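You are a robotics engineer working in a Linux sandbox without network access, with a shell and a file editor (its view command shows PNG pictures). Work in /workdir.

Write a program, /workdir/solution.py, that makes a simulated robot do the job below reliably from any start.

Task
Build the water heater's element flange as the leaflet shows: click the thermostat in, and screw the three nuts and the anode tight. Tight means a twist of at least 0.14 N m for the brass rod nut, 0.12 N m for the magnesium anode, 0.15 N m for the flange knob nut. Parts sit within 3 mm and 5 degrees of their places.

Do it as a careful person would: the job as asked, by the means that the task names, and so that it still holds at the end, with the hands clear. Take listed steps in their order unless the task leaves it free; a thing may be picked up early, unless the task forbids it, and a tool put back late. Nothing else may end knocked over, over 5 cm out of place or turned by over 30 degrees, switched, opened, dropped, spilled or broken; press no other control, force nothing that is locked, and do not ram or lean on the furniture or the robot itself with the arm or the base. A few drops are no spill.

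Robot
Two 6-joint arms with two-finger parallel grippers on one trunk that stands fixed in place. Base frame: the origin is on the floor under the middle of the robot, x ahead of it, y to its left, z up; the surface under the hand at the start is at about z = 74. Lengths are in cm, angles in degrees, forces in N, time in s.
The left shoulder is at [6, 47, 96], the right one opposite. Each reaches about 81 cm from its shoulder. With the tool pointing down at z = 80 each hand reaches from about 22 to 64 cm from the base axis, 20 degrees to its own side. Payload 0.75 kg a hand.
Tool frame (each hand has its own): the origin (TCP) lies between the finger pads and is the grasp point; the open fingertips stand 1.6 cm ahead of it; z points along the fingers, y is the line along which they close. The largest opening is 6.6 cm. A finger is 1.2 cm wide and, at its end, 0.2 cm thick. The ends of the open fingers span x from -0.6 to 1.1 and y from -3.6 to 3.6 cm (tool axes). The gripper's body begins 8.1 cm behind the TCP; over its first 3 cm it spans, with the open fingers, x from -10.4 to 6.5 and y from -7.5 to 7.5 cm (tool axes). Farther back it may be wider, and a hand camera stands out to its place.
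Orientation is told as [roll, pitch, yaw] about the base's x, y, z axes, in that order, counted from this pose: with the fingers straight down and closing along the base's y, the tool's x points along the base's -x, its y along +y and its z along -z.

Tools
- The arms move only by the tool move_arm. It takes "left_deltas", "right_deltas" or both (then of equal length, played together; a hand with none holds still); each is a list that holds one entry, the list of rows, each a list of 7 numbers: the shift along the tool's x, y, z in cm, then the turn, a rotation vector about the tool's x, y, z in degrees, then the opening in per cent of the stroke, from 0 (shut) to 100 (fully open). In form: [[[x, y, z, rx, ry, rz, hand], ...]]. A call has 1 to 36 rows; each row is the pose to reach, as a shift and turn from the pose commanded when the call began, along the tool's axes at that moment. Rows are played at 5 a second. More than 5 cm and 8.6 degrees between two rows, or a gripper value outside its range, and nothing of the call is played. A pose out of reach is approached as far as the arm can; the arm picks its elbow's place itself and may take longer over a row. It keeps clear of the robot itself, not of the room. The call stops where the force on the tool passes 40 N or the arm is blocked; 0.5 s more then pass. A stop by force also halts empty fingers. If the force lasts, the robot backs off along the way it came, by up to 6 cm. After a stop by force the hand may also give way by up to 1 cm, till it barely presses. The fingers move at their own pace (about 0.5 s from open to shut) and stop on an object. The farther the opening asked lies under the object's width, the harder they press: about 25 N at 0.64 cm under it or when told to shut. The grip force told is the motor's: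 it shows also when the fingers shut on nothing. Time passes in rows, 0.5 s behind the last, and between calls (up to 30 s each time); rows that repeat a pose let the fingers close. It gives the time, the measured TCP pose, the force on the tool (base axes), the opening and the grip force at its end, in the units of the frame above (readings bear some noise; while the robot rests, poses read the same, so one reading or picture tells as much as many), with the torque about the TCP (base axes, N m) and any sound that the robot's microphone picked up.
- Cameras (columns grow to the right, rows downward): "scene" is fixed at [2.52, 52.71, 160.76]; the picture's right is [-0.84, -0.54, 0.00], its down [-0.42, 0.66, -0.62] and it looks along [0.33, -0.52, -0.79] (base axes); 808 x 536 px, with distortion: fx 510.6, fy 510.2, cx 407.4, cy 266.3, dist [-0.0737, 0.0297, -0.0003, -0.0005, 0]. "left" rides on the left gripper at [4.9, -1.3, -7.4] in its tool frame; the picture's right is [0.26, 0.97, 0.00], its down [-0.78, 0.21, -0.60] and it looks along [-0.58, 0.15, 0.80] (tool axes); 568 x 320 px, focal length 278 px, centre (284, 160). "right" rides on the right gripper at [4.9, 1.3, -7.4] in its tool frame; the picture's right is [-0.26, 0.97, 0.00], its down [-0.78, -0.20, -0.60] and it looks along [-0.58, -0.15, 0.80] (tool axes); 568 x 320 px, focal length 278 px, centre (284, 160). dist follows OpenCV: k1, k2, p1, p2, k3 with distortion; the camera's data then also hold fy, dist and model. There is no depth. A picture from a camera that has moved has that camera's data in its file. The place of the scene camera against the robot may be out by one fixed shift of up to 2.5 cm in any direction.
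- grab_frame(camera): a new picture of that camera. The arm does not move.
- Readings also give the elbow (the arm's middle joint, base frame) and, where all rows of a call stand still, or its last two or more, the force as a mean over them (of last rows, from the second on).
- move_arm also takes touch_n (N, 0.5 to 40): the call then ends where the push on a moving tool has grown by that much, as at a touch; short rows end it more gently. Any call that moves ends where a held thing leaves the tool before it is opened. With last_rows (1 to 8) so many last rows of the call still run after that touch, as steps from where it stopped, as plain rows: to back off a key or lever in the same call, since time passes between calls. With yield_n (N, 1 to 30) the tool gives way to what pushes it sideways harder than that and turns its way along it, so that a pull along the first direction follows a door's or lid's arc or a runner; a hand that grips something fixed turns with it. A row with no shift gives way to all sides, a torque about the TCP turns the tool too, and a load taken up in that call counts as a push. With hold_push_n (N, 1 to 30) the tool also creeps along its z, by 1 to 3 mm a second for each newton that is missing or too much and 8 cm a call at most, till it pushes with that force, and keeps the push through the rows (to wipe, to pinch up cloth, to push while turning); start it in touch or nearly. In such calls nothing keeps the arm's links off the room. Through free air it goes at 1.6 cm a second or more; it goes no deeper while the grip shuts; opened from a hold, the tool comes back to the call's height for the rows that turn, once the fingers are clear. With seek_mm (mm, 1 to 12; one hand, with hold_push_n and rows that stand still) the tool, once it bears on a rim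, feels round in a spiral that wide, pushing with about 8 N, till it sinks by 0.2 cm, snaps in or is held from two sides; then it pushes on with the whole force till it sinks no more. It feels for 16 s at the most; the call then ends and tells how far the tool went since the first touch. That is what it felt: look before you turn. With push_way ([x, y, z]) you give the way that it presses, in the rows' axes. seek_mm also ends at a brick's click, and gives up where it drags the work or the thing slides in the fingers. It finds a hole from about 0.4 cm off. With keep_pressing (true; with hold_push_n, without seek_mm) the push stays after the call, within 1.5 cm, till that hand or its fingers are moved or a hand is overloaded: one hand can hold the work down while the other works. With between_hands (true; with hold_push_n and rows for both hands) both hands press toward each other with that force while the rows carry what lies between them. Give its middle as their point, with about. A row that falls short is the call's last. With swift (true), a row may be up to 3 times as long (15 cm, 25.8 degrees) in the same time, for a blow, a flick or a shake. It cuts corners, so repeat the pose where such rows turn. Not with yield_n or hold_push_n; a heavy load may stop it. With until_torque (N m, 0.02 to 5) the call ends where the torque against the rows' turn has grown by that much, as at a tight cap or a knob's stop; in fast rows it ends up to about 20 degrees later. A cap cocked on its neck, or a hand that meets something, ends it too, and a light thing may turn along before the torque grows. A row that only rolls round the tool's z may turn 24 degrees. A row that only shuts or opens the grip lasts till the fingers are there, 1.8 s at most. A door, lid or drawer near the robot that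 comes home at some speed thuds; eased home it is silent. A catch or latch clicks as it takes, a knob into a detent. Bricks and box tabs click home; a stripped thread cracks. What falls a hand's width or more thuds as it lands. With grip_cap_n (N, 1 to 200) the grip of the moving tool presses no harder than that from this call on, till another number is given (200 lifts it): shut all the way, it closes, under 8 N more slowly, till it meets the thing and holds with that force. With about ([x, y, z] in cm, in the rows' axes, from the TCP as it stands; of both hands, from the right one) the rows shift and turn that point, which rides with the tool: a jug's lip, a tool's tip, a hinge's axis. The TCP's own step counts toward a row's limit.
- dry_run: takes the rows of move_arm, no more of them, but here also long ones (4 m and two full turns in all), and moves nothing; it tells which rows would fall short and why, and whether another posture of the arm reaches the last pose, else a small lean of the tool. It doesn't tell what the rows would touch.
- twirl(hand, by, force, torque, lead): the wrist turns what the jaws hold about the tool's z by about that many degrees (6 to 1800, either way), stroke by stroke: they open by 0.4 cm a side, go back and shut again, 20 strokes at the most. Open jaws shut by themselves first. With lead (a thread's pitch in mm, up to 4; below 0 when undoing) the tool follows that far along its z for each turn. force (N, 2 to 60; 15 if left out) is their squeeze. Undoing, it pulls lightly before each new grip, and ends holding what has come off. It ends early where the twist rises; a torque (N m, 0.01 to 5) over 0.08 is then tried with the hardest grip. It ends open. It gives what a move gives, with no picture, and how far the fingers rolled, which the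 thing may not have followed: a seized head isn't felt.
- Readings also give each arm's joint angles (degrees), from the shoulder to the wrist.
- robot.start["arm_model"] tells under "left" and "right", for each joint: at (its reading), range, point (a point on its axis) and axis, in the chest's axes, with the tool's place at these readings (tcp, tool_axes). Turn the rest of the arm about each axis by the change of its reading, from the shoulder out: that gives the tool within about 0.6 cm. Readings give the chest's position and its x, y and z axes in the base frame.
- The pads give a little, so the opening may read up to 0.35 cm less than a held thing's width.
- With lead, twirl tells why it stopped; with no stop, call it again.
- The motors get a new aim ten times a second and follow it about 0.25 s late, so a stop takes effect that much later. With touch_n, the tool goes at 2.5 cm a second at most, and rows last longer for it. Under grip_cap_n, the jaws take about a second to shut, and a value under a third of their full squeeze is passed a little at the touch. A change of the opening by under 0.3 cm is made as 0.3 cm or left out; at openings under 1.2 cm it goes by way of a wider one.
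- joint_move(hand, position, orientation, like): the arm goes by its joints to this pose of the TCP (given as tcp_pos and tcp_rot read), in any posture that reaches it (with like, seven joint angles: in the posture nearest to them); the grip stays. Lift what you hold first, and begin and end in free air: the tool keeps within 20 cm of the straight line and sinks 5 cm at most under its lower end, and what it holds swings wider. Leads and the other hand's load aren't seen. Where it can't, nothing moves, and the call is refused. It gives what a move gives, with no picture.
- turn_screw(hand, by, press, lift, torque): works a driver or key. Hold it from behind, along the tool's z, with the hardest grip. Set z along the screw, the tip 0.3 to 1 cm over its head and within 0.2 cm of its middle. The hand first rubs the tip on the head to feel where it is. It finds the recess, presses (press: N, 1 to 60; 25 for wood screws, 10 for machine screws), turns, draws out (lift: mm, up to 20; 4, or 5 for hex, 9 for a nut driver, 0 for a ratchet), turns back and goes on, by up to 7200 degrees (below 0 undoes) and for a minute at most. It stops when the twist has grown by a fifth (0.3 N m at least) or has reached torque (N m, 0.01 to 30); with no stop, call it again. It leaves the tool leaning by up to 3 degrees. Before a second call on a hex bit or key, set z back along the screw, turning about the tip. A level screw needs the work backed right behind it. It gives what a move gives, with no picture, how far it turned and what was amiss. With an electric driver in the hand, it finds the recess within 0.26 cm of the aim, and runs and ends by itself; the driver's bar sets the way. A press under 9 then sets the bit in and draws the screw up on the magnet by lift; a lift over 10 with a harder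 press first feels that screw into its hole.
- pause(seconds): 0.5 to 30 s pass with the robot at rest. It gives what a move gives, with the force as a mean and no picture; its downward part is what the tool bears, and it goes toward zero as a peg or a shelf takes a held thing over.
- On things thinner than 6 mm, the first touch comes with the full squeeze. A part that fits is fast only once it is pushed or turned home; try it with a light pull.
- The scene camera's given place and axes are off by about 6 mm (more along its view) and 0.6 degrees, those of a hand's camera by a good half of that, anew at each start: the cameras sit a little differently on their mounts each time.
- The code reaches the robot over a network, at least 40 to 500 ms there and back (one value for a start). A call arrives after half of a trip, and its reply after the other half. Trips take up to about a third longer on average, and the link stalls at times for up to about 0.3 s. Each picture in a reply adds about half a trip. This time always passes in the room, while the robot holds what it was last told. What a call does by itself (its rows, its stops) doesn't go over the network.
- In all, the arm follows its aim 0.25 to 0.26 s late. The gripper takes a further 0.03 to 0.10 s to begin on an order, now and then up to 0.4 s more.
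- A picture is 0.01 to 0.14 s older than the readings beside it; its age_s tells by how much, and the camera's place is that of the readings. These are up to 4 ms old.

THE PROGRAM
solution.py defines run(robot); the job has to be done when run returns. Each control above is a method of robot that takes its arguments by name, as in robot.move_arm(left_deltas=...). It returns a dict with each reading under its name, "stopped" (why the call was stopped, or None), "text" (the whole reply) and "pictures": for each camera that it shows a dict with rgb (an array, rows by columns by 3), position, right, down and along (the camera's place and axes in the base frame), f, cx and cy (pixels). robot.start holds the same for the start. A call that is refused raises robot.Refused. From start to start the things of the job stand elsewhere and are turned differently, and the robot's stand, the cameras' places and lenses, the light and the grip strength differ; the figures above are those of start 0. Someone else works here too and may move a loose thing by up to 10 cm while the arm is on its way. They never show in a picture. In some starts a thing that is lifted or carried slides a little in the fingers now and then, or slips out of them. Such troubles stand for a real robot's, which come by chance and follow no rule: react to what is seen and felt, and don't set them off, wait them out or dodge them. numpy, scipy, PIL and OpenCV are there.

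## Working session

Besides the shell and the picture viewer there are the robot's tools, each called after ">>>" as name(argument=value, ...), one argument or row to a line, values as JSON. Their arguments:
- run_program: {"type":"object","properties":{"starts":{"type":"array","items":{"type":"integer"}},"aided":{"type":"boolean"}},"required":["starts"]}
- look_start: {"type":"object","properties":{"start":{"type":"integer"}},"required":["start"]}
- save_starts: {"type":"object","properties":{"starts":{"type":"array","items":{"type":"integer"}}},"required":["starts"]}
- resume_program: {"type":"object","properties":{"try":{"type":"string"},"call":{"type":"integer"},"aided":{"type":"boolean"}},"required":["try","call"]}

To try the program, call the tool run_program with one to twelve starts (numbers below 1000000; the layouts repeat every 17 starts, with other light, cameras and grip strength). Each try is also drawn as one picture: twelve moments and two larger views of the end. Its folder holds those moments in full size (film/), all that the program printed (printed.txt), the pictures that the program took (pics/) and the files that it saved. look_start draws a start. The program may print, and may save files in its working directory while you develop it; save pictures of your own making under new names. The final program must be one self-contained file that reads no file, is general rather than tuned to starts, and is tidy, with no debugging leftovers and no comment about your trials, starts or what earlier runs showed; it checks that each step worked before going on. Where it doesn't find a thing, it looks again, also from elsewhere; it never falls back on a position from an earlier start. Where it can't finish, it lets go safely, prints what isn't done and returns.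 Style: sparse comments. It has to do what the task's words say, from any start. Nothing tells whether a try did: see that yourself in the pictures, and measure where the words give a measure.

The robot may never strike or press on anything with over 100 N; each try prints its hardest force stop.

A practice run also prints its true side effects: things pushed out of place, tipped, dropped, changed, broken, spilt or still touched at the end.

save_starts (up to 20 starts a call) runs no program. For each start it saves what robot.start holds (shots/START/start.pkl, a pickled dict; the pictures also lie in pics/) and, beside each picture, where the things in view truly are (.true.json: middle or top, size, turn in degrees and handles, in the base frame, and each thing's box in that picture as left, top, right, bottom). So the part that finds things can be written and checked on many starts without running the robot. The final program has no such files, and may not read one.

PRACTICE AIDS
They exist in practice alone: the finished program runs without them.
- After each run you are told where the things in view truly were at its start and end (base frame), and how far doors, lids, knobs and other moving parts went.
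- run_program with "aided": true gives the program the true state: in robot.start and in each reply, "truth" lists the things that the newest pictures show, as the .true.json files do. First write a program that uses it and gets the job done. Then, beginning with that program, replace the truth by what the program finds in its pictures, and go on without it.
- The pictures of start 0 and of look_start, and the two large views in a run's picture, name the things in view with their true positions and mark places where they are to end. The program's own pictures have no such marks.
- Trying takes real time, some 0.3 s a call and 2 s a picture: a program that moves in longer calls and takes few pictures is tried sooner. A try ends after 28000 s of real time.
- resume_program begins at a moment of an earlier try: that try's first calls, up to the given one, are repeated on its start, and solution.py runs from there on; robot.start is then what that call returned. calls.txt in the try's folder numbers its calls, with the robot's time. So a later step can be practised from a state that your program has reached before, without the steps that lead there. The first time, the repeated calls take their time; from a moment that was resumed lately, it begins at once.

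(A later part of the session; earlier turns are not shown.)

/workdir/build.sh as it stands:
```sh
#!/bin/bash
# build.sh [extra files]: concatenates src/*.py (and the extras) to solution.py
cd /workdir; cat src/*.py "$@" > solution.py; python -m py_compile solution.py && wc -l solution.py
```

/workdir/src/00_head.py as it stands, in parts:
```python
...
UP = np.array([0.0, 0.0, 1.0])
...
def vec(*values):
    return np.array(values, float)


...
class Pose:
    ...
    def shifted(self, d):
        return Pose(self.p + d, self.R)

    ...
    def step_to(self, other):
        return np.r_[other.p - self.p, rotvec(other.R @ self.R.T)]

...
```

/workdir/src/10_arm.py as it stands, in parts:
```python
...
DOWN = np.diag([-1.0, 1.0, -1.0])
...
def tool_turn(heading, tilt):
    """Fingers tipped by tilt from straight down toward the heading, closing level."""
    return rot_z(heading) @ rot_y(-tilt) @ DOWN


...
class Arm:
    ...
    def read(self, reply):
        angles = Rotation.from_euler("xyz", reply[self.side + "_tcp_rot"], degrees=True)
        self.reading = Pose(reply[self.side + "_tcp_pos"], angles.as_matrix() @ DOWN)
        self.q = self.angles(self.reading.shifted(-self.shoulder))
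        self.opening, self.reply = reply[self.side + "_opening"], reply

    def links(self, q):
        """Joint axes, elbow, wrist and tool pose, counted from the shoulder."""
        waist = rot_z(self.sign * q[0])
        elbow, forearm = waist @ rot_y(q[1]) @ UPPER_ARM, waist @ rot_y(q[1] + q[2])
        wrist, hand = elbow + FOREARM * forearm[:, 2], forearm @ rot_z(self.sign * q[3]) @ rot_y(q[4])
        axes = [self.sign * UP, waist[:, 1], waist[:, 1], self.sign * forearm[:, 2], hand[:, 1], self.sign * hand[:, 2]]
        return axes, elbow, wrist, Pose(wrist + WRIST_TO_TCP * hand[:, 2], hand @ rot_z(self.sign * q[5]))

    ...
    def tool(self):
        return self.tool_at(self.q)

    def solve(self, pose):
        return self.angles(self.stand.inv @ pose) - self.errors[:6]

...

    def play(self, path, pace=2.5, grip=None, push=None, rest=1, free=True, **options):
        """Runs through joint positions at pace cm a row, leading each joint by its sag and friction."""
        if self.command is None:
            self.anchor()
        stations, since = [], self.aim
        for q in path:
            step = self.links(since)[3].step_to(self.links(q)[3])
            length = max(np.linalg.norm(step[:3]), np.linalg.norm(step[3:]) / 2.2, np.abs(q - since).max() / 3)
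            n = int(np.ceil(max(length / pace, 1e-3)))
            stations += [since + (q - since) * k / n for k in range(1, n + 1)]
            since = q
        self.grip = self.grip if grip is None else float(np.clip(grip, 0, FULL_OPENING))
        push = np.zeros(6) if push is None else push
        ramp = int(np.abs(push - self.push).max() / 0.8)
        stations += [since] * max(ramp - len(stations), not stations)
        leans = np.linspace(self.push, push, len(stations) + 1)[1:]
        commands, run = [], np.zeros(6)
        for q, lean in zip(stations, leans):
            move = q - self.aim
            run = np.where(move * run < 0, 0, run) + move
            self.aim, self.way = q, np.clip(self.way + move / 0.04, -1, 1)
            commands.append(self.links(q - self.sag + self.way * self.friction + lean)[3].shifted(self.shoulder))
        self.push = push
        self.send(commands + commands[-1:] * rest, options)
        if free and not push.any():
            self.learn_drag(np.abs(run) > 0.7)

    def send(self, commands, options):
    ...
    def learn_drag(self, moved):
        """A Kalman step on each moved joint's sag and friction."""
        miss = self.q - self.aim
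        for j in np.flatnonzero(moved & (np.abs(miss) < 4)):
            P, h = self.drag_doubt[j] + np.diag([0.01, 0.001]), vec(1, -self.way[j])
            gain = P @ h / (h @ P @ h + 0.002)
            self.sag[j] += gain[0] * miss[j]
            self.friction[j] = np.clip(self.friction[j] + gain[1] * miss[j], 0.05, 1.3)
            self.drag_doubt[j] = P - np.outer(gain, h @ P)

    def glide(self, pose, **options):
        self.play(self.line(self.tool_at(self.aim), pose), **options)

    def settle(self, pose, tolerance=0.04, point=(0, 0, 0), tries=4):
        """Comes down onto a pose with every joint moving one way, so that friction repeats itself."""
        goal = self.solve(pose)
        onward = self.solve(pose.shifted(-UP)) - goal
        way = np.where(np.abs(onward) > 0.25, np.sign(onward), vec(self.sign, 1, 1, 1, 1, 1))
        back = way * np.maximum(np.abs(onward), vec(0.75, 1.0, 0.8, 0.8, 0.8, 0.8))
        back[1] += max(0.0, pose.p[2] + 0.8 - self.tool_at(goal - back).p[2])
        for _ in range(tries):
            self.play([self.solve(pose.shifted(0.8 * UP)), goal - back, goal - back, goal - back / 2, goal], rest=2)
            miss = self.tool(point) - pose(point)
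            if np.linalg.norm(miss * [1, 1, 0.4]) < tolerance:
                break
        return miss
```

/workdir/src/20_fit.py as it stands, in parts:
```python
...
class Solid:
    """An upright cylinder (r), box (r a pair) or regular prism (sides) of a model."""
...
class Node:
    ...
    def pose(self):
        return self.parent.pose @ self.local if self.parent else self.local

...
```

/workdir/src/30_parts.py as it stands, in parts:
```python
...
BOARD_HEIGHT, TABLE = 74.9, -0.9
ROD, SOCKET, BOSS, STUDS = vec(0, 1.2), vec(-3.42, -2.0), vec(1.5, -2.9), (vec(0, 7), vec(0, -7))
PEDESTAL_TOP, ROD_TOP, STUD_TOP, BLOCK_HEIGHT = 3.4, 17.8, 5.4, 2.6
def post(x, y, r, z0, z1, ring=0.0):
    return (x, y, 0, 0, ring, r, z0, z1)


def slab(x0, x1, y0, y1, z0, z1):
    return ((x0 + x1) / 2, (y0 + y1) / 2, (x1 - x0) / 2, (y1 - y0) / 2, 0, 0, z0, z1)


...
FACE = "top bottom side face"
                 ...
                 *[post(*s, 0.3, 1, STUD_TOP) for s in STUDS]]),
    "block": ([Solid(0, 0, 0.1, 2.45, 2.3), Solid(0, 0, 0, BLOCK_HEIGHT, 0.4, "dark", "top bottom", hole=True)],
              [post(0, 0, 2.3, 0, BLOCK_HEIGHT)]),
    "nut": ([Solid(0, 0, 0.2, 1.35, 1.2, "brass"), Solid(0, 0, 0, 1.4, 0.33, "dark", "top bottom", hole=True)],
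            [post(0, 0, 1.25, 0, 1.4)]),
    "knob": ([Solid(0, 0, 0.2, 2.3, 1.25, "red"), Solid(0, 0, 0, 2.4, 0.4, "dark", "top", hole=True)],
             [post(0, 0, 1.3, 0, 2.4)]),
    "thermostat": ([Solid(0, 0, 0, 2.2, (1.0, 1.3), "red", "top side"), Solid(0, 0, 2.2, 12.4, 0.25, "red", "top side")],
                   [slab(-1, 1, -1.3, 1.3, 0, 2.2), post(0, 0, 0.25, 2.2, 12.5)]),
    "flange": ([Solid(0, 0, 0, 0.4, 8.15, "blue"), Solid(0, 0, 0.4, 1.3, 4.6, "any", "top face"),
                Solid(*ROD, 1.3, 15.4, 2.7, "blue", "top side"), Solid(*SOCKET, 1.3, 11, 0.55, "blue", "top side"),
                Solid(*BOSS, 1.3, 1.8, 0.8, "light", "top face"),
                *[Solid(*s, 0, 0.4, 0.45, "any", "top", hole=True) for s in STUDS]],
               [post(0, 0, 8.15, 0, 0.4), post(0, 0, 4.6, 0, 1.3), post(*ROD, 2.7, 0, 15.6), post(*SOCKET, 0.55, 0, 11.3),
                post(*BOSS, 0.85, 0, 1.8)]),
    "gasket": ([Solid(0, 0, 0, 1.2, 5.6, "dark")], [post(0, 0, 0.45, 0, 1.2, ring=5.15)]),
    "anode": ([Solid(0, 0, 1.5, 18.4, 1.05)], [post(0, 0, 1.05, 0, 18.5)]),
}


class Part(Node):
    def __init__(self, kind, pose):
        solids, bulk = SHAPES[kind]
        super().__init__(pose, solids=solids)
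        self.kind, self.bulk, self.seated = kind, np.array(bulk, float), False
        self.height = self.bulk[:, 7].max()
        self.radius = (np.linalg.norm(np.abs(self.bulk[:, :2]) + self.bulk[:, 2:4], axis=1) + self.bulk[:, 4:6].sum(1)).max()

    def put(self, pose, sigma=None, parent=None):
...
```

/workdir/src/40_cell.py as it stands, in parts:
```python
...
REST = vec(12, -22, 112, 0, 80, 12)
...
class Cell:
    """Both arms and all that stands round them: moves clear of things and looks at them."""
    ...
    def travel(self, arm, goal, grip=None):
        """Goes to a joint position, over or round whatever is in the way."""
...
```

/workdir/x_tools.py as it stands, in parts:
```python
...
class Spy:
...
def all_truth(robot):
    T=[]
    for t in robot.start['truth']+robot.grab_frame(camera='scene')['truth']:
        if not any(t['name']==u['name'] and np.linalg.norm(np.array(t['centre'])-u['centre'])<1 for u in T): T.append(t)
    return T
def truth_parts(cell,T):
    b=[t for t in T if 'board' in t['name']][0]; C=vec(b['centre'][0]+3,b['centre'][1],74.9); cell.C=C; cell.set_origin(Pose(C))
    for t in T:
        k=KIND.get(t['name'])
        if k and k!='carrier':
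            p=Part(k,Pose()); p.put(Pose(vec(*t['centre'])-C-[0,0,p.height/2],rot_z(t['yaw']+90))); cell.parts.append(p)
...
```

View /workdir/tmp/a.png

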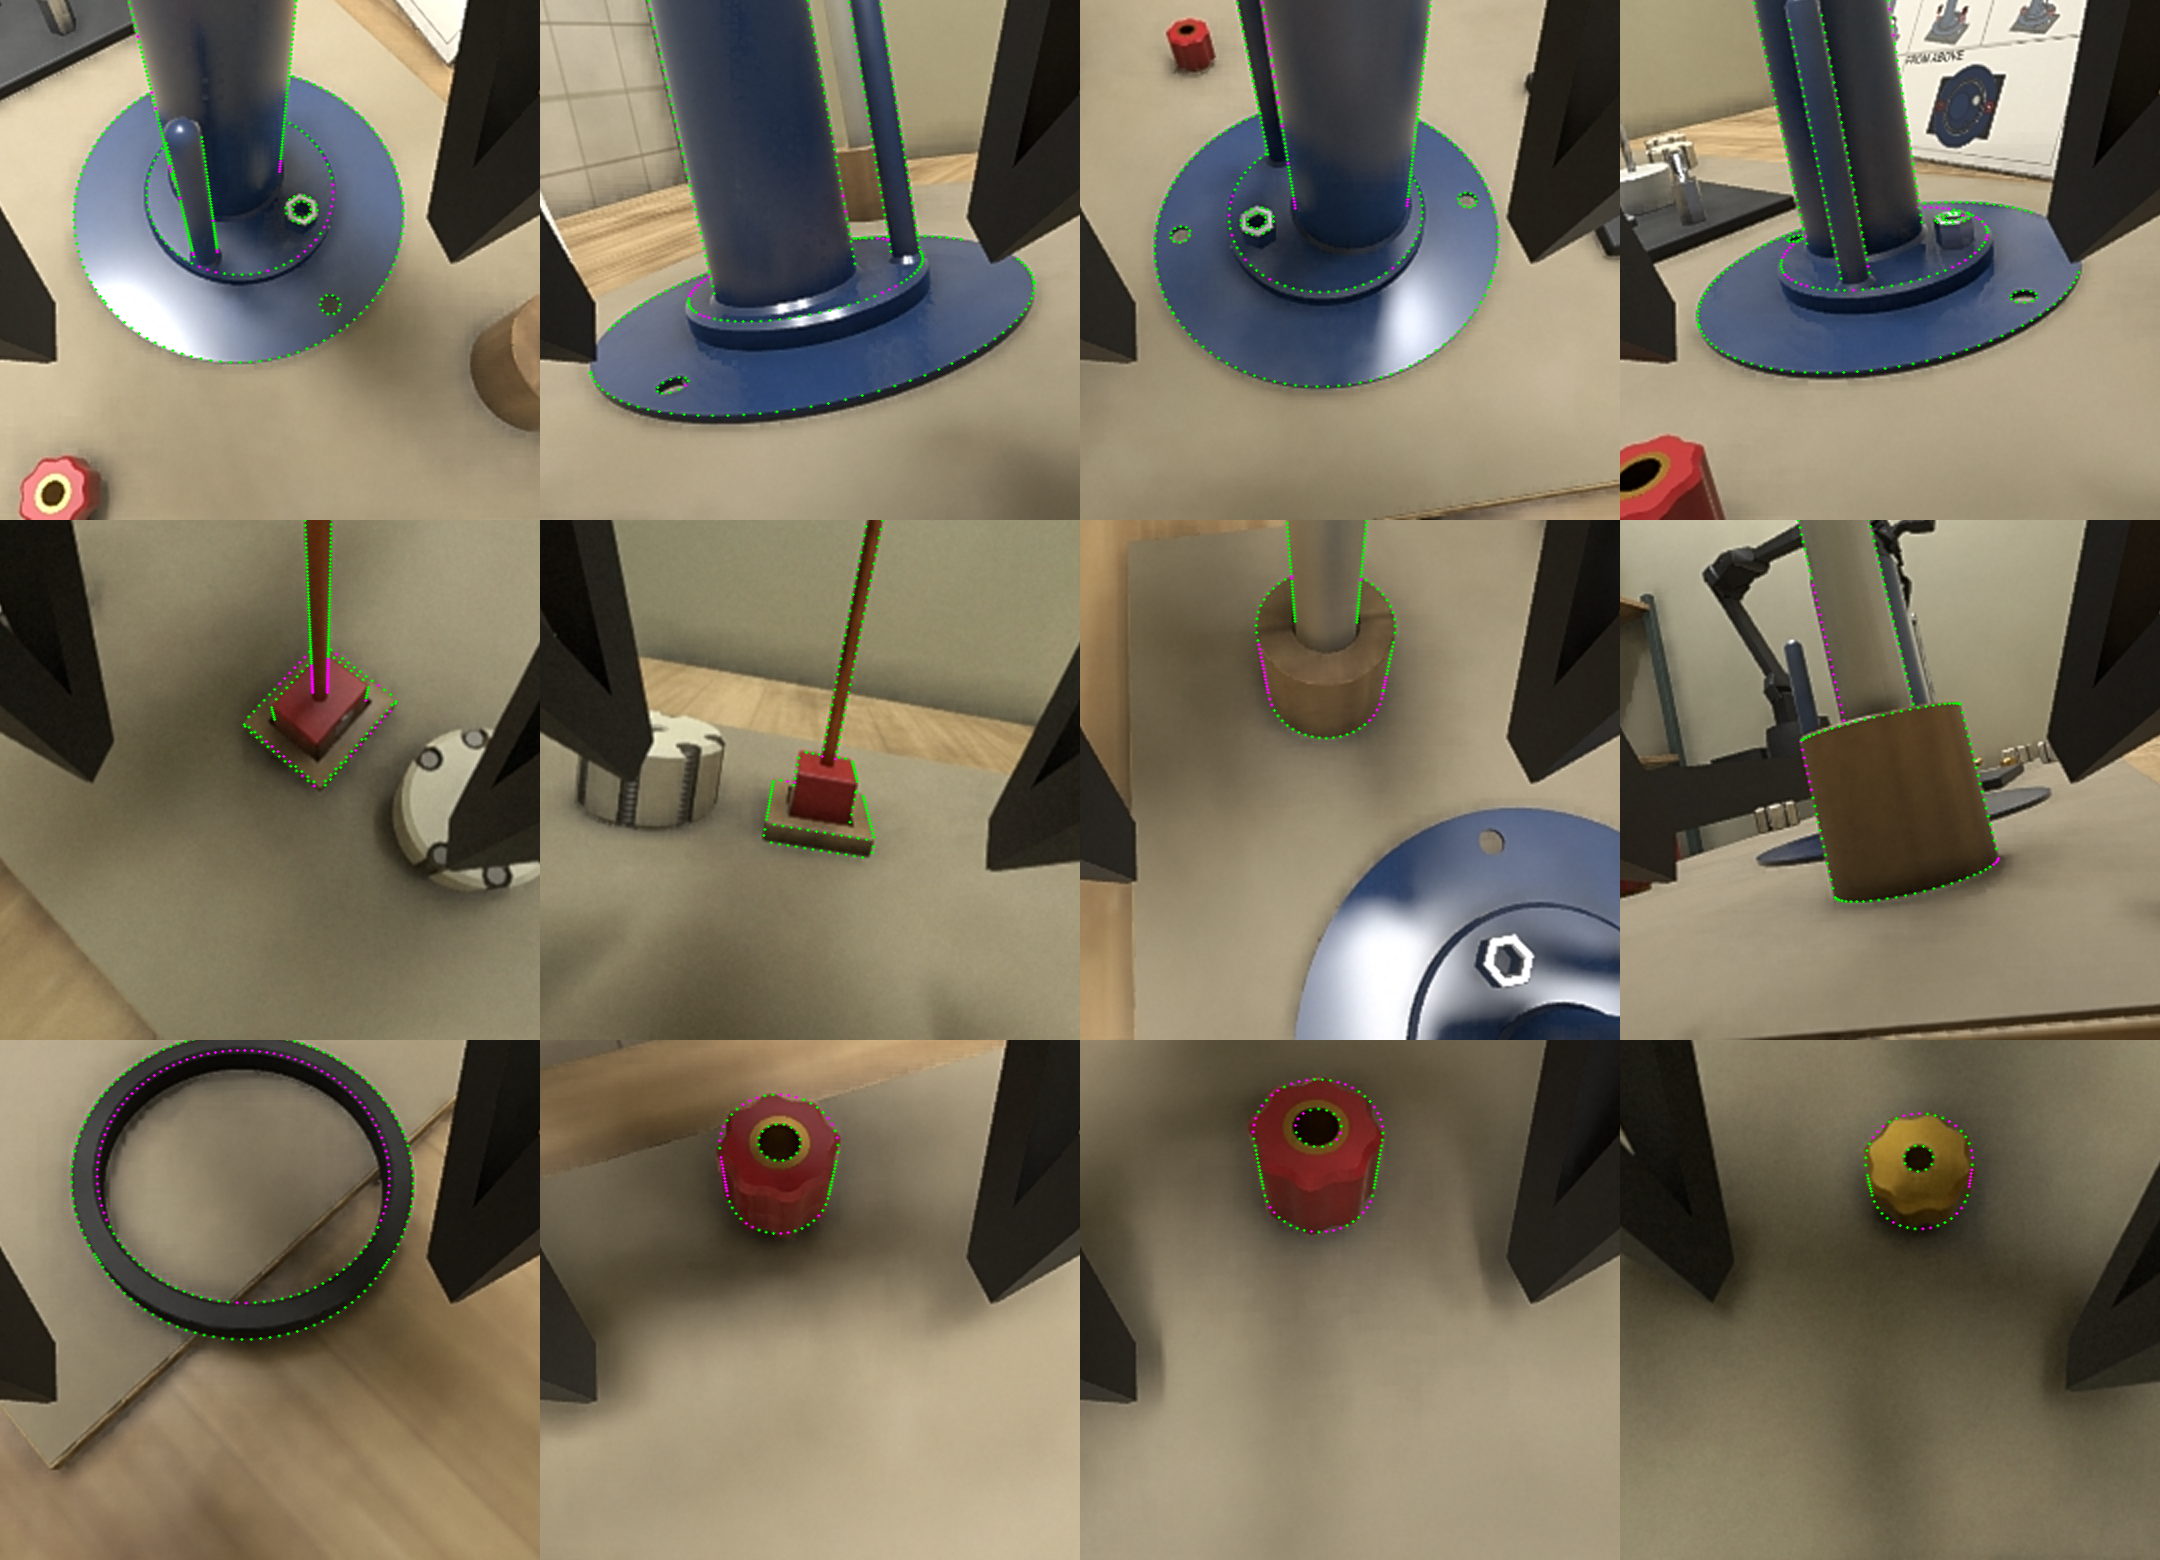

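```bash
cd /workdir && python - <<'E'
p='/workdir/src/30_parts.py'; s=open(p).read()
a=s.index('    "block": ([Solid'); b=s.index('class Part')
s=s[:a]+'''    "block": ([Solid(0, 0, 0.1, 2.45, 2.3), Solid(0, 0, 0, BLOCK_HEIGHT, 0.4, "dark", "top bottom", hole=True)],
              [post(0, 0, 2.3, 0, BLOCK_HEIGHT)]),
    "nut": ([Solid(0, 0, 0.25, 1.33, 1.17, "brass"), Solid(0, 0, 0, 1.4, 0.31, "dark", "top bottom", hole=True)],
            [post(0, 0, 1.25, 0, 1.4)]),
    "knob": ([Solid(0, 0, 0.3, 2.3, 1.22, "red"), Solid(0, 0, 0, 2.4, 0.42, "dark", "top", hole=True)],
             [post(0, 0, 1.3, 0, 2.4)]),
    "thermostat": ([Solid(0, 0, 0, 2.15, (0.98, 1.28), "red"), Solid(0, 0, 2.2, 12.4, 0.24, "red", "top side")],
                   [slab(-1, 1, -1.3, 1.3, 0, 2.2), post(0, 0, 0.25, 2.2, 12.5)]),
    "tray": ([Solid(0, 0, 0, 0.63, (1.74, 2.03), "any", FACE)], [slab(-1.75, 1.75, -2.05, 2.05, 0, 0.65)]),
    "flange": ([Solid(0, 0, 0.05, 0.25, 8.17, "blue"), Solid(0, 0, 0.3, 1.18, 4.53, "any", "top face"),
                Solid(*ROD, 1.2, 15.3, 2.64, "any", "top side"), Solid(*SOCKET, 1.2, 10.8, 0.54, "any", "side"),
                Solid(*BOSS, 1.2, 2.3, 0.815, "light", "top face", 6), Solid(*BOSS, 1.2, 2.3, 0.41, "dark", "top", hole=True),
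                *[Solid(*s, 0, 0.25, 0.45, "any", "top", hole=True) for s in STUDS]],
               [post(0, 0, 8.15, 0, 0.25), post(0, 0, 4.6, 0, 1.2), post(*ROD, 2.65, 0, 15.6), post(*SOCKET, 0.55, 0, 11.4),
                post(*BOSS, 0.82, 0, 2.3)]),
    "gasket": ([Solid(0, 0, 0, 1.2, 5.58, "dark")], [post(0, 0, 0.47, 0, 1.2, ring=5.13)]),
    "anode": ([Solid(0, 0, 1.5, 18.4, 1.05)], [post(0, 0, 1.05, 0, 18.5)]),
    "cup": ([Solid(0, 0, 0, 4.4, 2.39, "red")], [post(0, 0, 0.6, 0, 4.5, ring=1.8)]),
}


'''+s[b:]
s=s.replace("vec(-3.42, -2.0), vec(1.5, -2.9)","vec(-3.4, -2.0), vec(1.2, -3.1)")
open(p,'w').write(s)
p='/workdir/src/10_arm.py'; s=open(p).read()
a=s.index('    def settle(')
s=s[:a]+'''    def steer(self, pose, tolerance=0.04, point=(0, 0, 0), tries=8):
        """Creeps up on a pose; joints that are right stay put, held by their friction."""
        goal = self.solve(pose)
        for _ in range(tries):
            miss = self.tool(point) - pose(point)
            if np.linalg.norm(miss * [1, 1, 0.3]) < tolerance and np.abs(self.tool.step_to(pose)[3:]).max() < 0.5:
                return True
            wrong = np.abs(goal - self.q) > tolerance * vec(0.8, 1.5, 1.5, 4, 2, 6)
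            self.aim, self.way = self.q, np.sign(goal - self.q) * wrong
            self.play([np.where(wrong, goal, self.q)], rest=2, relax=True, learn=wrong)
        return False
'''
s=s.replace("def play(self, path, pace=2.5, grip=None, push=None, rest=1, free=True, **options):","def play(self, path, pace=2.5, grip=None, push=None, rest=1, relax=False, learn=None, **options):")
s=s.replace('''        self.send(commands + commands[-1:] * rest, options)
        if free and not push.any():
            self.learn_drag(np.abs(run) > 0.7)
''','''        loose = [self.links(self.aim - self.sag + push)[3].shifted(self.shoulder)] * relax
        self.send(commands + commands[-1:] * rest + loose, options)
        if not push.any():
            self.learn_drag(np.abs(run) > 0.7 if learn is None else learn)
''')
s=s.replace("np.diag([0.01, 0.001]), vec(1, -self.way[j])","np.diag([0.003, 0.001]), vec(1, -self.way[j])").replace("(h @ P @ h + 0.002)","(h @ P @ h + (0.1 if j in (3, 5) else 0.012))")
open(p,'w').write(s)
E
cat > x_set.py <<'E'
def run(robot):
    robot=Spy(robot); cell=Cell(robot); truth_parts(cell,all_truth(robot))
    for arm in cell.arms: arm.glide(arm.tool.shifted(UP*max(0.1,30-arm.tool.p[2])))
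    for arm in cell.arms: cell.travel(arm,REST)
    for arm in cell.arms:
      s=arm.sign
      for k in range(8):
        P=Pose(vec(-4,-5*s,21 if k<4 else 9)+cell.random.normal(size=3)*0.5,tool_turn(s*45,38)); cell.travel(arm,arm.solve(P.shifted(UP*2))); arm.glide(P); out=''
        for j in range(7):
            m=(arm.tool.p-P.p)*10; out+=' %4.1f/%4.1f'%(np.hypot(*m[:2]),m[2]); arm.steer(P,tries=1)
        a=arm.tool.p; arm.glide(P.shifted(-0.6*UP)); print(out,'down',(arm.tool.p-a)*10)
      print(arm.sag,arm.friction)
      cell.travel(arm,REST)
E
./build.sh x_tools.py x_set.py
```

```text
897 solution.py
```

>>> run_program(
  starts=[1],
  aided=true,
)

```text
start 1: the program ran to its end; ended at 214 s after 140 calls; force stops 0; side effects: none; picture: runs/012_start1/film.png
truly, at the start (base frame, cm): ceramic element block middle [58.8, 32.4, 76.2], turned 56.0 degrees; ceramic element block middle [26.9, 4.3, 76.0], turned -36.0 degrees; ceramic element block middle [46.4, 40.6, 76.2], turned -153.0 degrees; ceramic element block middle [56.7, 21.3, 76.2], turned 71.0 degrees; ceramic element block middle [47.6, 30.1, 76.2], turned 47.0 degrees; sheathed flange middle [50.5, -19.0, 82.7], turned -90.0 degrees; flange gasket middle [30.6, -22.9, 75.5], turned 142.0 degrees; stem thermostat middle [39.5, 36.5, 81.1], turned -90.0 degrees; brass rod nut middle [61.0, 3.4, 75.6], turned -76.0 degrees; flange knob nut middle [28.5, 16.1, 76.1], turned 110.0 degrees; flange knob nut middle [32.3, -39.8, 76.1], turned 64.0 degrees; magnesium anode middle [55.5, -33.5, 84.2], turned -90.0 degrees; heater flange work board middle [45.5, 2.5, 76.7], turned -90.0 degrees; element carrier middle [48.5, 2.5, 83.8], turned -90.0 degrees; element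 flange leaflet middle [78.7, 8.8, 87.3], turned -96.0 degrees
truly, at the end (base frame, cm): ceramic element block middle [58.8, 32.4, 76.2], turned 56.0 degrees; ceramic element block middle [26.9, 4.3, 76.0], turned -36.0 degrees; ceramic element block middle [46.4, 40.6, 76.2], turned -153.0 degrees; ceramic element block middle [56.7, 21.3, 76.2], turned 71.0 degrees; ceramic element block middle [47.6, 30.1, 76.2], turned 47.0 degrees; sheathed flange middle [50.5, -19.0, 82.7], turned -90.0 degrees; flange gasket middle [30.6, -22.9, 75.5], turned 142.0 degrees; stem thermostat middle [39.5, 36.5, 81.1], turned -90.0 degrees; brass rod nut middle [61.0, 3.4, 75.6], turned -76.0 degrees; flange knob nut middle [28.5, 16.1, 76.1], turned 110.0 degrees; flange knob nut middle [32.3, -39.8, 76.1], turned 64.0 degrees; magnesium anode middle [55.5, -33.5, 84.2], turned -90.0 degrees
  3.1/-6.2  1.2/-0.6  0.9/-2.4  1.4/-2.7  0.2/-1.1  1.3/-0.0  0.4/-0.4 down [ 1.  -0.1 -6. ]
  0.9/ 0.8  1.4/-1.1  2.6/ 1.7  0.4/-0.9  0.8/-0.8  0.5/-0.7  0.6/-0.6 down [ 0.7  0.3 -6.1]
  0.6/ 0.2  1.9/ 2.8  1.9/-2.3  0.2/-1.0  0.2/-1.0  0.2/-1.0  0.2/-1.0 down [-0.7 -1.7 -4.2]
  0.6/ 1.2  0.7/ 0.1  0.2/ 0.3  0.2/ 0.3  0.2/ 0.3  0.2/ 0.3  0.2/ 0.3 down [-0.4 -0.4 -7.2]
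  0.8/-0.4  1.4/ 1.2  0.6/ 0.6  0.6/ 0.6  0.6/ 0.7  0.5/ 0.7  0.4/ 0.7 down [ 0.7  0.6 -8.6]
  2.7/-1.8  1.2/-1.8  0.1/ 0.6  0.1/ 0.6  0.1/ 0.6  0.1/ 0.6  0.1/ 0.6 down [-0.8  1.2 -8.1]
  0.9/ 0.7  0.9/-0.9  0.4/-0.9  1.9/ 1.6  0.9/ 0.4  1.2/ 0.2  1.7/ 0.4 down [ 0.3 -0.5 -5.2]
  2.3/-0.2  1.6/-1.2  1.4/ 1.0  1.3/-0.6  0.9/-0.3  0.3/ 0.1  0.3/ 0.1 down [-1.   1.6 -6.9]
[-0.02  1.05  0.33 -0.26  0.05  0.14] [0.16 0.78 0.45 0.48 0.05 0.32]
  1.8/-1.2  0.9/-0.9  1.8/ 1.0  1.1/-1.8  0.3/-0.6  0.3/-0.6  0.3/-0.6 down [ 0.4 -0.  -4.6]
  0.9/-2.7  1.1/-1.5  0.6/-0.8  0.8/ 0.9  0.6/-0.4  0.7/ 1.4  0.6/ 1.4 down [ 0.9 -1.6 -4.4]
  2.4/ 2.8  1.9/ 0.9  1.2/-1.7  0.6/-0.0  0.7/ 0.2  1.7/ 0.2  0.8/ 0.5 down [-0.8 -0.8 -4.2]
  1.3/ 2.0  0.4/ 1.0  0.9/ 1.1  0.7/ 0.2  0.9/ 0.4  0.2/ 0.4  0.2/ 0.4 down [-0.5 -0.8 -6.6]
  0.9/ 0.2  1.0/ 1.5  1.2/-0.9  0.4/ 0.2  0.3/ 0.3  0.3/ 0.3  0.3/ 0.3 down [-0.1 -0.4 -6.7]
  1.1/-1.2  1.0/-1.7  0.9/-0.5  0.4/ 1.1  0.8/ 2.1  1.2/ 1.5  0.4/ 0.0 down [ 0.6  0.9 -6.4]
  1.9/-2.3  1.6/-1.1  1.5/ 2.3  1.8/-0.9  1.5/-0.3  0.9/ 0.6  0.4/ 1.6 down [-0.5 -0.7 -6.3]
  0.4/ 0.5  0.9/-0.2  1.0/ 1.1  0.3/-0.0  0.3/-0.0  0.3/-0.0  0.3/-0.0 down [ 0.3  0.2 -5.7]
[ 0.01  1.02  0.74  0.19 -0.02 -0.2 ] [0.12 0.82 0.37 0.12 0.05 0.13]
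```

```bash
cd /workdir && cat > x_set.py <<'E'
def run(robot):
    robot=Spy(robot); cell=Cell(robot); truth_parts(cell,all_truth(robot))
    for arm in cell.arms: arm.glide(arm.tool.shifted(UP*max(0.1,30-arm.tool.p[2])))
    for arm in cell.arms: cell.travel(arm,REST)
    arm=cell.arms[0]; s=arm.sign
    P=Pose(vec(0,6,26),tool_turn(s*45,42)); cell.travel(arm,arm.solve(P)); arm.play([arm.aim],relax=True); print(arm.q)
    def test(name,rowsets,n=8,**kw):
        Q=[];T=[]
        for k in range(n):
            for rows in rowsets: arm.read(robot.move_arm(left_deltas=[[list(map(float,r))+[100.] for r in rows]],**kw))
            Q.append(arm.q); T.append(P.step_to(arm.tool))
        Q=np.array(Q);T=np.array(T); print(name,'q',Q.std(0),'tool',T.std(0),'q4',Q[:,3]-Q[0,3])
    z=[0]*6; e=np.eye(6)
    test('zero',[[z]])
    test('tiny',[[e[2]*0.001]])
    test('.01',[[e[2]*0.01],[e[2]*-0.01]])
    test('.1',[[e[2]*0.1],[e[2]*-0.1]])
    test('outback',[[-e[2]*2,-e[2]*2,-e[2],z]])
    test('outback+rest',[[-e[2]*2,-e[2]*2,-e[2]]+[z]*8])
    test('two calls',[[-e[2]*2],[e[2],e[2]*2]])
    test('two+zero',[[-e[2]*2],[e[2],e[2]*2],[z]])
    test('touch',[[-e[2]*2],[e[2],e[2]*2]],touch_n=40)
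    test('swift',[[-e[2]*2],[e[2],e[2]*2]],swift=True)
    Q=[]
    pose=arm.command; ang=Rotation.from_matrix(pose.R @ DOWN).as_euler("xyz", degrees=True).tolist()
    for k in range(8):
        arm.read(robot.move_arm(left_deltas=[[[0,0,-2.,0,0,0,100.]]])); arm.read(robot.joint_move(hand='left',position=pose.p.tolist(),orientation=ang)); Q.append(np.r_[arm.q,P.step_to(arm.tool)])
    print('joint_move',np.std(Q,0))
E
./build.sh x_tools.py x_set.py
```

```text
912 solution.py
```

>>> run_program(
  starts=[1],
  aided=true,
)

```text
start 1: the program ran to its end; ended at 194 s after 161 calls; force stops 0; side effects: none; picture: runs/013_start1/film.png
truly, at the start (base frame, cm): ceramic element block middle [58.8, 32.4, 76.2], turned 56.0 degrees; ceramic element block middle [26.9, 4.3, 76.0], turned -36.0 degrees; ceramic element block middle [46.4, 40.6, 76.2], turned -153.0 degrees; ceramic element block middle [56.7, 21.3, 76.2], turned 71.0 degrees; ceramic element block middle [47.6, 30.1, 76.2], turned 47.0 degrees; sheathed flange middle [50.5, -19.0, 82.7], turned -90.0 degrees; flange gasket middle [30.6, -22.9, 75.5], turned 142.0 degrees; stem thermostat middle [39.5, 36.5, 81.1], turned -90.0 degrees; brass rod nut middle [61.0, 3.4, 75.6], turned -76.0 degrees; flange knob nut middle [28.5, 16.1, 76.1], turned 110.0 degrees; flange knob nut middle [32.3, -39.8, 76.1], turned 64.0 degrees; magnesium anode middle [55.5, -33.5, 84.2], turned -90.0 degrees; heater flange work board middle [45.5, 2.5, 76.7], turned -90.0 degrees; element carrier middle [48.5, 2.5, 83.8], turned -90.0 degrees; element flange leaflet middle [78.7, 8.8, 87.3], turned -96.0 degrees
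truly, at the end (base frame, cm): ceramic element block middle [58.8, 32.4, 76.2], turned 56.0 degrees; ceramic element block middle [26.9, 4.3, 76.0], turned -36.0 degrees; ceramic element block middle [46.4, 40.6, 76.2], turned -153.0 degrees; ceramic element block middle [56.7, 21.3, 76.2], turned 71.0 degrees; ceramic element block middle [47.6, 30.1, 76.2], turned 47.0 degrees; sheathed flange middle [50.5, -19.0, 82.7], turned -90.0 degrees; flange gasket middle [30.6, -22.9, 75.5], turned 142.0 degrees; stem thermostat middle [39.5, 36.5, 81.1], turned -90.0 degrees; brass rod nut middle [61.0, 3.4, 75.6], turned -76.0 degrees; flange knob nut middle [28.5, 16.1, 76.1], turned 110.0 degrees; flange knob nut middle [32.3, -39.8, 76.1], turned 64.0 degrees; magnesium anode middle [55.5, -33.5, 84.2], turned -90.0 degrees; element carrier middle [48.5, 2.5, 83.8], turned -90.0 degrees; heater flange work board middle [45.5, 2.5, 76.7], turned -90.0 degrees; element flange leaflet middle [78.7, 8.8, 87.3], turned -96.0 degrees
[41.26 18.14 85.46  4.49 34.74 -6.56]
zero q [0.02 0.01 0.04 0.09 0.06 0.1 ] tool [0.01 0.02 0.03 0.05 0.06 0.04] q4 [ 0.   -0.14 -0.17 -0.16 -0.15 -0.17 -0.16  0.07]
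tiny q [0.01 0.02 0.04 0.07 0.05 0.1 ] tool [0.01 0.02 0.01 0.04 0.04 0.05] q4 [ 0.    0.01  0.02  0.03  0.   -0.14 -0.13 -0.13]
.01 q [0.01 0.01 0.05 0.04 0.05 0.06] tool [0.01 0.01 0.03 0.   0.   0.03] q4 [ 0.   -0.    0.02  0.02  0.02  0.03  0.02 -0.11]
.1 q [0.01 0.01 0.01 0.01 0.01 0.02] tool [0.01 0.   0.01 0.   0.   0.  ] q4 [0.   0.01 0.02 0.03 0.02 0.02 0.03 0.03]
outback q [0.02 0.15 0.18 0.11 0.11 0.12] tool [0.04 0.05 0.06 0.03 0.04 0.06] q4 [ 0.    0.08  0.08 -0.14 -0.26 -0.1  -0.02  0.01]
outback+rest q [0.03 0.11 0.09 0.05 0.09 0.08] tool [0.05 0.02 0.07 0.   0.   0.03] q4 [ 0.   -0.03 -0.03 -0.02  0.11 -0.05  0.01  0.08]
two calls q [0.02 0.08 0.14 0.06 0.1  0.08] tool [0.03 0.04 0.04 0.03 0.03 0.04] q4 [ 0.    0.06  0.08 -0.08 -0.01 -0.05  0.1   0.05]
two+zero q [0.05 0.08 0.1  0.14 0.08 0.15] tool [0.03 0.04 0.04 0.03 0.03 0.05] q4 [ 0.    0.03  0.04 -0.3  -0.23 -0.27 -0.25 -0.26]
touch q [0.04 0.1  0.13 0.1  0.09 0.11] tool [0.04 0.03 0.05 0.02 0.02 0.03] q4 [ 0.   -0.04 -0.2   0.04 -0.19  0.03  0.06  0.09]
swift q [0.01 0.11 0.18 0.07 0.09 0.08] tool [0.04 0.04 0.05 0.03 0.04 0.04] q4 [ 0.   -0.    0.06  0.06  0.07  0.03  0.19  0.17]
joint_move [0.02 0.06 0.11 0.09 0.08 0.08 0.02 0.02 0.02 0.04 0.03 0.03]
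```

```bash
cd /workdir && cat > x_set.py <<'E'
def run(robot):
    robot=Spy(robot); cell=Cell(robot); truth_parts(cell,all_truth(robot))
    for arm in cell.arms: arm.glide(arm.tool.shifted(UP*max(0.1,30-arm.tool.p[2])))
    for arm in cell.arms: cell.travel(arm,REST)
    arm=cell.arms[0]; s=arm.sign
    P=Pose(vec(0,6,22),tool_turn(s*45,42)); cell.travel(arm,arm.solve(P)); arm.play([arm.aim],relax=True)
    def test(name,rowsets,n=6,**kw):
        Q=[];T=[]
        for k in range(n):
            for rows in rowsets: arm.read(robot.move_arm(left_deltas=[[list(map(float,r))+[100.] for r in rows]],**kw))
            Q.append(np.array(arm.reply['left_joint angles'])[[0,1,3,4,5,6]]); T.append(P.step_to(arm.tool))
        Q=np.array(Q);T=np.array(T); print(name,'q',Q.std(0),'tool',T.std(0),'q4',Q[:,3]-Q[0,3],arm.reply['left_joint angles'][2])
    z=[0]*6; e=np.eye(6)
    test('z',[[-e[2]*2],[e[2],e[2]*2]])
    test('y',[[-e[1]*2],[e[1],e[1]*2]])
    test('rx',[[-e[3]*3],[e[3]*1.5,e[3]*3]])
    test('ry',[[-e[4]*3],[e[4]*1.5,e[4]*3]])
    test('rz',[[-e[5]*3],[e[5]*1.5,e[5]*3]])
    test('rx small',[[-e[3]*.1],[e[3]*.1]])
    test('y small',[[-e[1]*.05],[e[1]*.05]])
    for k in range(12):
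        arm.read(robot.move_arm(left_deltas=[[[0,0.07,0,0,0,0,100.]]])); print(arm.reply['left_joint angles'],P.step_to(arm.tool))
E
./build.sh x_tools.py x_set.py
```

```text
906 solution.py
```

>>> run_program(
  starts=[6],
  aided=true,
)

```text
start 6: the program ran to its end; ended at 99 s after 105 calls; force stops 0; side effects: none; picture: runs/014_start6/film.png
truly, at the start (base frame, cm): ceramic element block middle [24.4, 22.1, 76.2], turned 90.0 degrees; ceramic element block middle [25.9, 40.1, 76.2], turned 65.0 degrees; ceramic element block middle [32.6, 7.9, 76.2], turned -170.0 degrees; ceramic element block middle [48.8, 34.4, 76.2], turned 88.0 degrees; ceramic element block middle [39.9, 37.9, 76.2], turned 73.0 degrees; sheathed flange middle [45.5, -19.0, 82.7], turned -90.0 degrees; flange gasket middle [39.6, -37.0, 75.5], turned 143.0 degrees; stem thermostat middle [34.5, 36.5, 81.1], turned -90.0 degrees; brass rod nut middle [39.1, 31.6, 75.6], turned 173.0 degrees; flange knob nut middle [19.3, -2.8, 75.2], turned -92.0 degrees; flange knob nut middle [29.4, -4.7, 76.1], turned 131.0 degrees; magnesium anode middle [50.5, -33.5, 84.2], turned -90.0 degrees; element carrier middle [43.5, 2.5, 83.8], turned -90.0 degrees; heater flange work board middle [40.5, 2.5, 76.7], turned -90.0 degrees; element flange leaflet middle [70.9, -2.0, 87.3], turned -92.0 degrees
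truly, at the end (base frame, cm): ceramic element block middle [24.4, 22.1, 76.2], turned 90.0 degrees; ceramic element block middle [25.9, 40.1, 76.2], turned 65.0 degrees; ceramic element block middle [32.6, 7.9, 76.2], turned -170.0 degrees; ceramic element block middle [48.8, 34.4, 76.2], turned 88.0 degrees; ceramic element block middle [39.9, 37.9, 76.2], turned 73.0 degrees; sheathed flange middle [45.5, -19.0, 82.7], turned -90.0 degrees; flange gasket middle [39.6, -37.0, 75.5], turned 143.0 degrees; stem thermostat middle [34.5, 36.5, 81.1], turned -90.0 degrees; brass rod nut middle [39.1, 31.6, 75.6], turned 173.0 degrees; flange knob nut middle [19.3, -2.8, 75.2], turned -92.0 degrees; flange knob nut middle [29.4, -4.7, 76.1], turned 131.0 degrees; magnesium anode middle [50.5, -33.5, 84.2], turned -90.0 degrees; element carrier middle [43.5, 2.5, 83.8], turned -90.0 degrees; heater flange work board middle [40.5, 2.5, 76.7], turned -90.0 degrees; element flange leaflet middle [70.9, -2.0, 87.3], turned -92.0 degrees
z q [0.12 0.15 0.18 0.26 0.09 0.28] tool [0.01 0.1  0.05 0.03 0.02 0.04] q4 [0.  0.1 0.2 0.4 0.6 0.7] 0.0
y q [0.14 0.07 0.37 0.2  0.22 0.27] tool [0.12 0.08 0.13 0.05 0.05 0.05] q4 [ 0.   0.2 -0.1 -0.3  0.1  0.3] 0.0
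rx q [0.07 0.   0.14 0.25 0.17 0.37] tool [0.04 0.05 0.07 0.05 0.06 0.16] q4 [ 0.  -0.4 -0.1 -0.7  0.  -0.2] 0.0
ry q [0.   0.   0.14 0.31 0.22 0.32] tool [0.03 0.04 0.05 0.13 0.12 0.12] q4 [ 0.   0.2 -0.6  0.   0.2  0.4] 0.0
rz q [0.05 0.   0.12 0.2  0.11 0.17] tool [0.06 0.04 0.07 0.15 0.06 0.11] q4 [0.  0.3 0.4 0.6 0.2 0.1] 0.0
rx small q [0.   0.   0.   0.28 0.05 0.19] tool [0.02 0.02 0.01 0.11 0.09 0.02] q4 [ 0.  -0.7 -0.7 -0.8 -0.8 -0.7] 0.0
y small q [0.05 0.   0.   0.11 0.04 0.12] tool [0.01 0.01 0.01 0.03 0.02 0.04] q4 [ 0.   0.   0.  -0.1 -0.1 -0.3] 0.0
[46.1, 13.9, 0.0, 100.0, -2.1, 24.5, 3.2] [-0.02  0.02 -0.28  0.05  0.37  0.4 ]
[46.1, 13.9, 0.0, 100.0, -1.8, 24.5, 2.8] [-0.03  0.   -0.27  0.05  0.37  0.3 ]
[46.0, 13.9, 0.0, 99.9, -1.7, 24.5, 2.7] [ 0.01  0.04 -0.27  0.05  0.37  0.4 ]
[45.8, 13.9, 0.0, 99.9, -1.4, 24.5, 2.4] [ 0.07  0.13 -0.27 -0.    0.42  0.33]
[45.7, 13.9, 0.0, 99.9, -1.3, 24.5, 2.2] [ 0.12  0.17 -0.28 -0.    0.42  0.33]
[45.7, 13.9, 0.0, 100.0, -1.2, 24.5, 2.0] [ 0.14  0.22 -0.29 -0.    0.42  0.33]
[45.6, 13.9, 0.0, 100.0, -1.0, 24.5, 1.7] [ 0.17  0.26 -0.29  0.05  0.37  0.4 ]
[45.6, 13.9, 0.0, 100.0, -1.0, 24.5, 1.7] [ 0.18  0.26 -0.29  0.05  0.37  0.4 ]
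[45.4, 13.9, 0.0, 100.0, -0.7, 24.5, 1.2] [ 0.29  0.34 -0.27  0.05  0.37  0.3 ]
[45.4, 13.9, 0.0, 100.0, -0.7, 24.5, 1.2] [ 0.3   0.35 -0.28  0.05  0.37  0.3 ]
[45.3, 13.9, 0.0, 99.9, -0.6, 24.5, 1.2] [ 0.3   0.35 -0.28  0.05  0.37  0.3 ]
[45.3, 13.9, 0.0, 100.0, -0.5, 24.5, 1.0] [ 0.33  0.38 -0.28  0.05  0.37  0.3 ]
```

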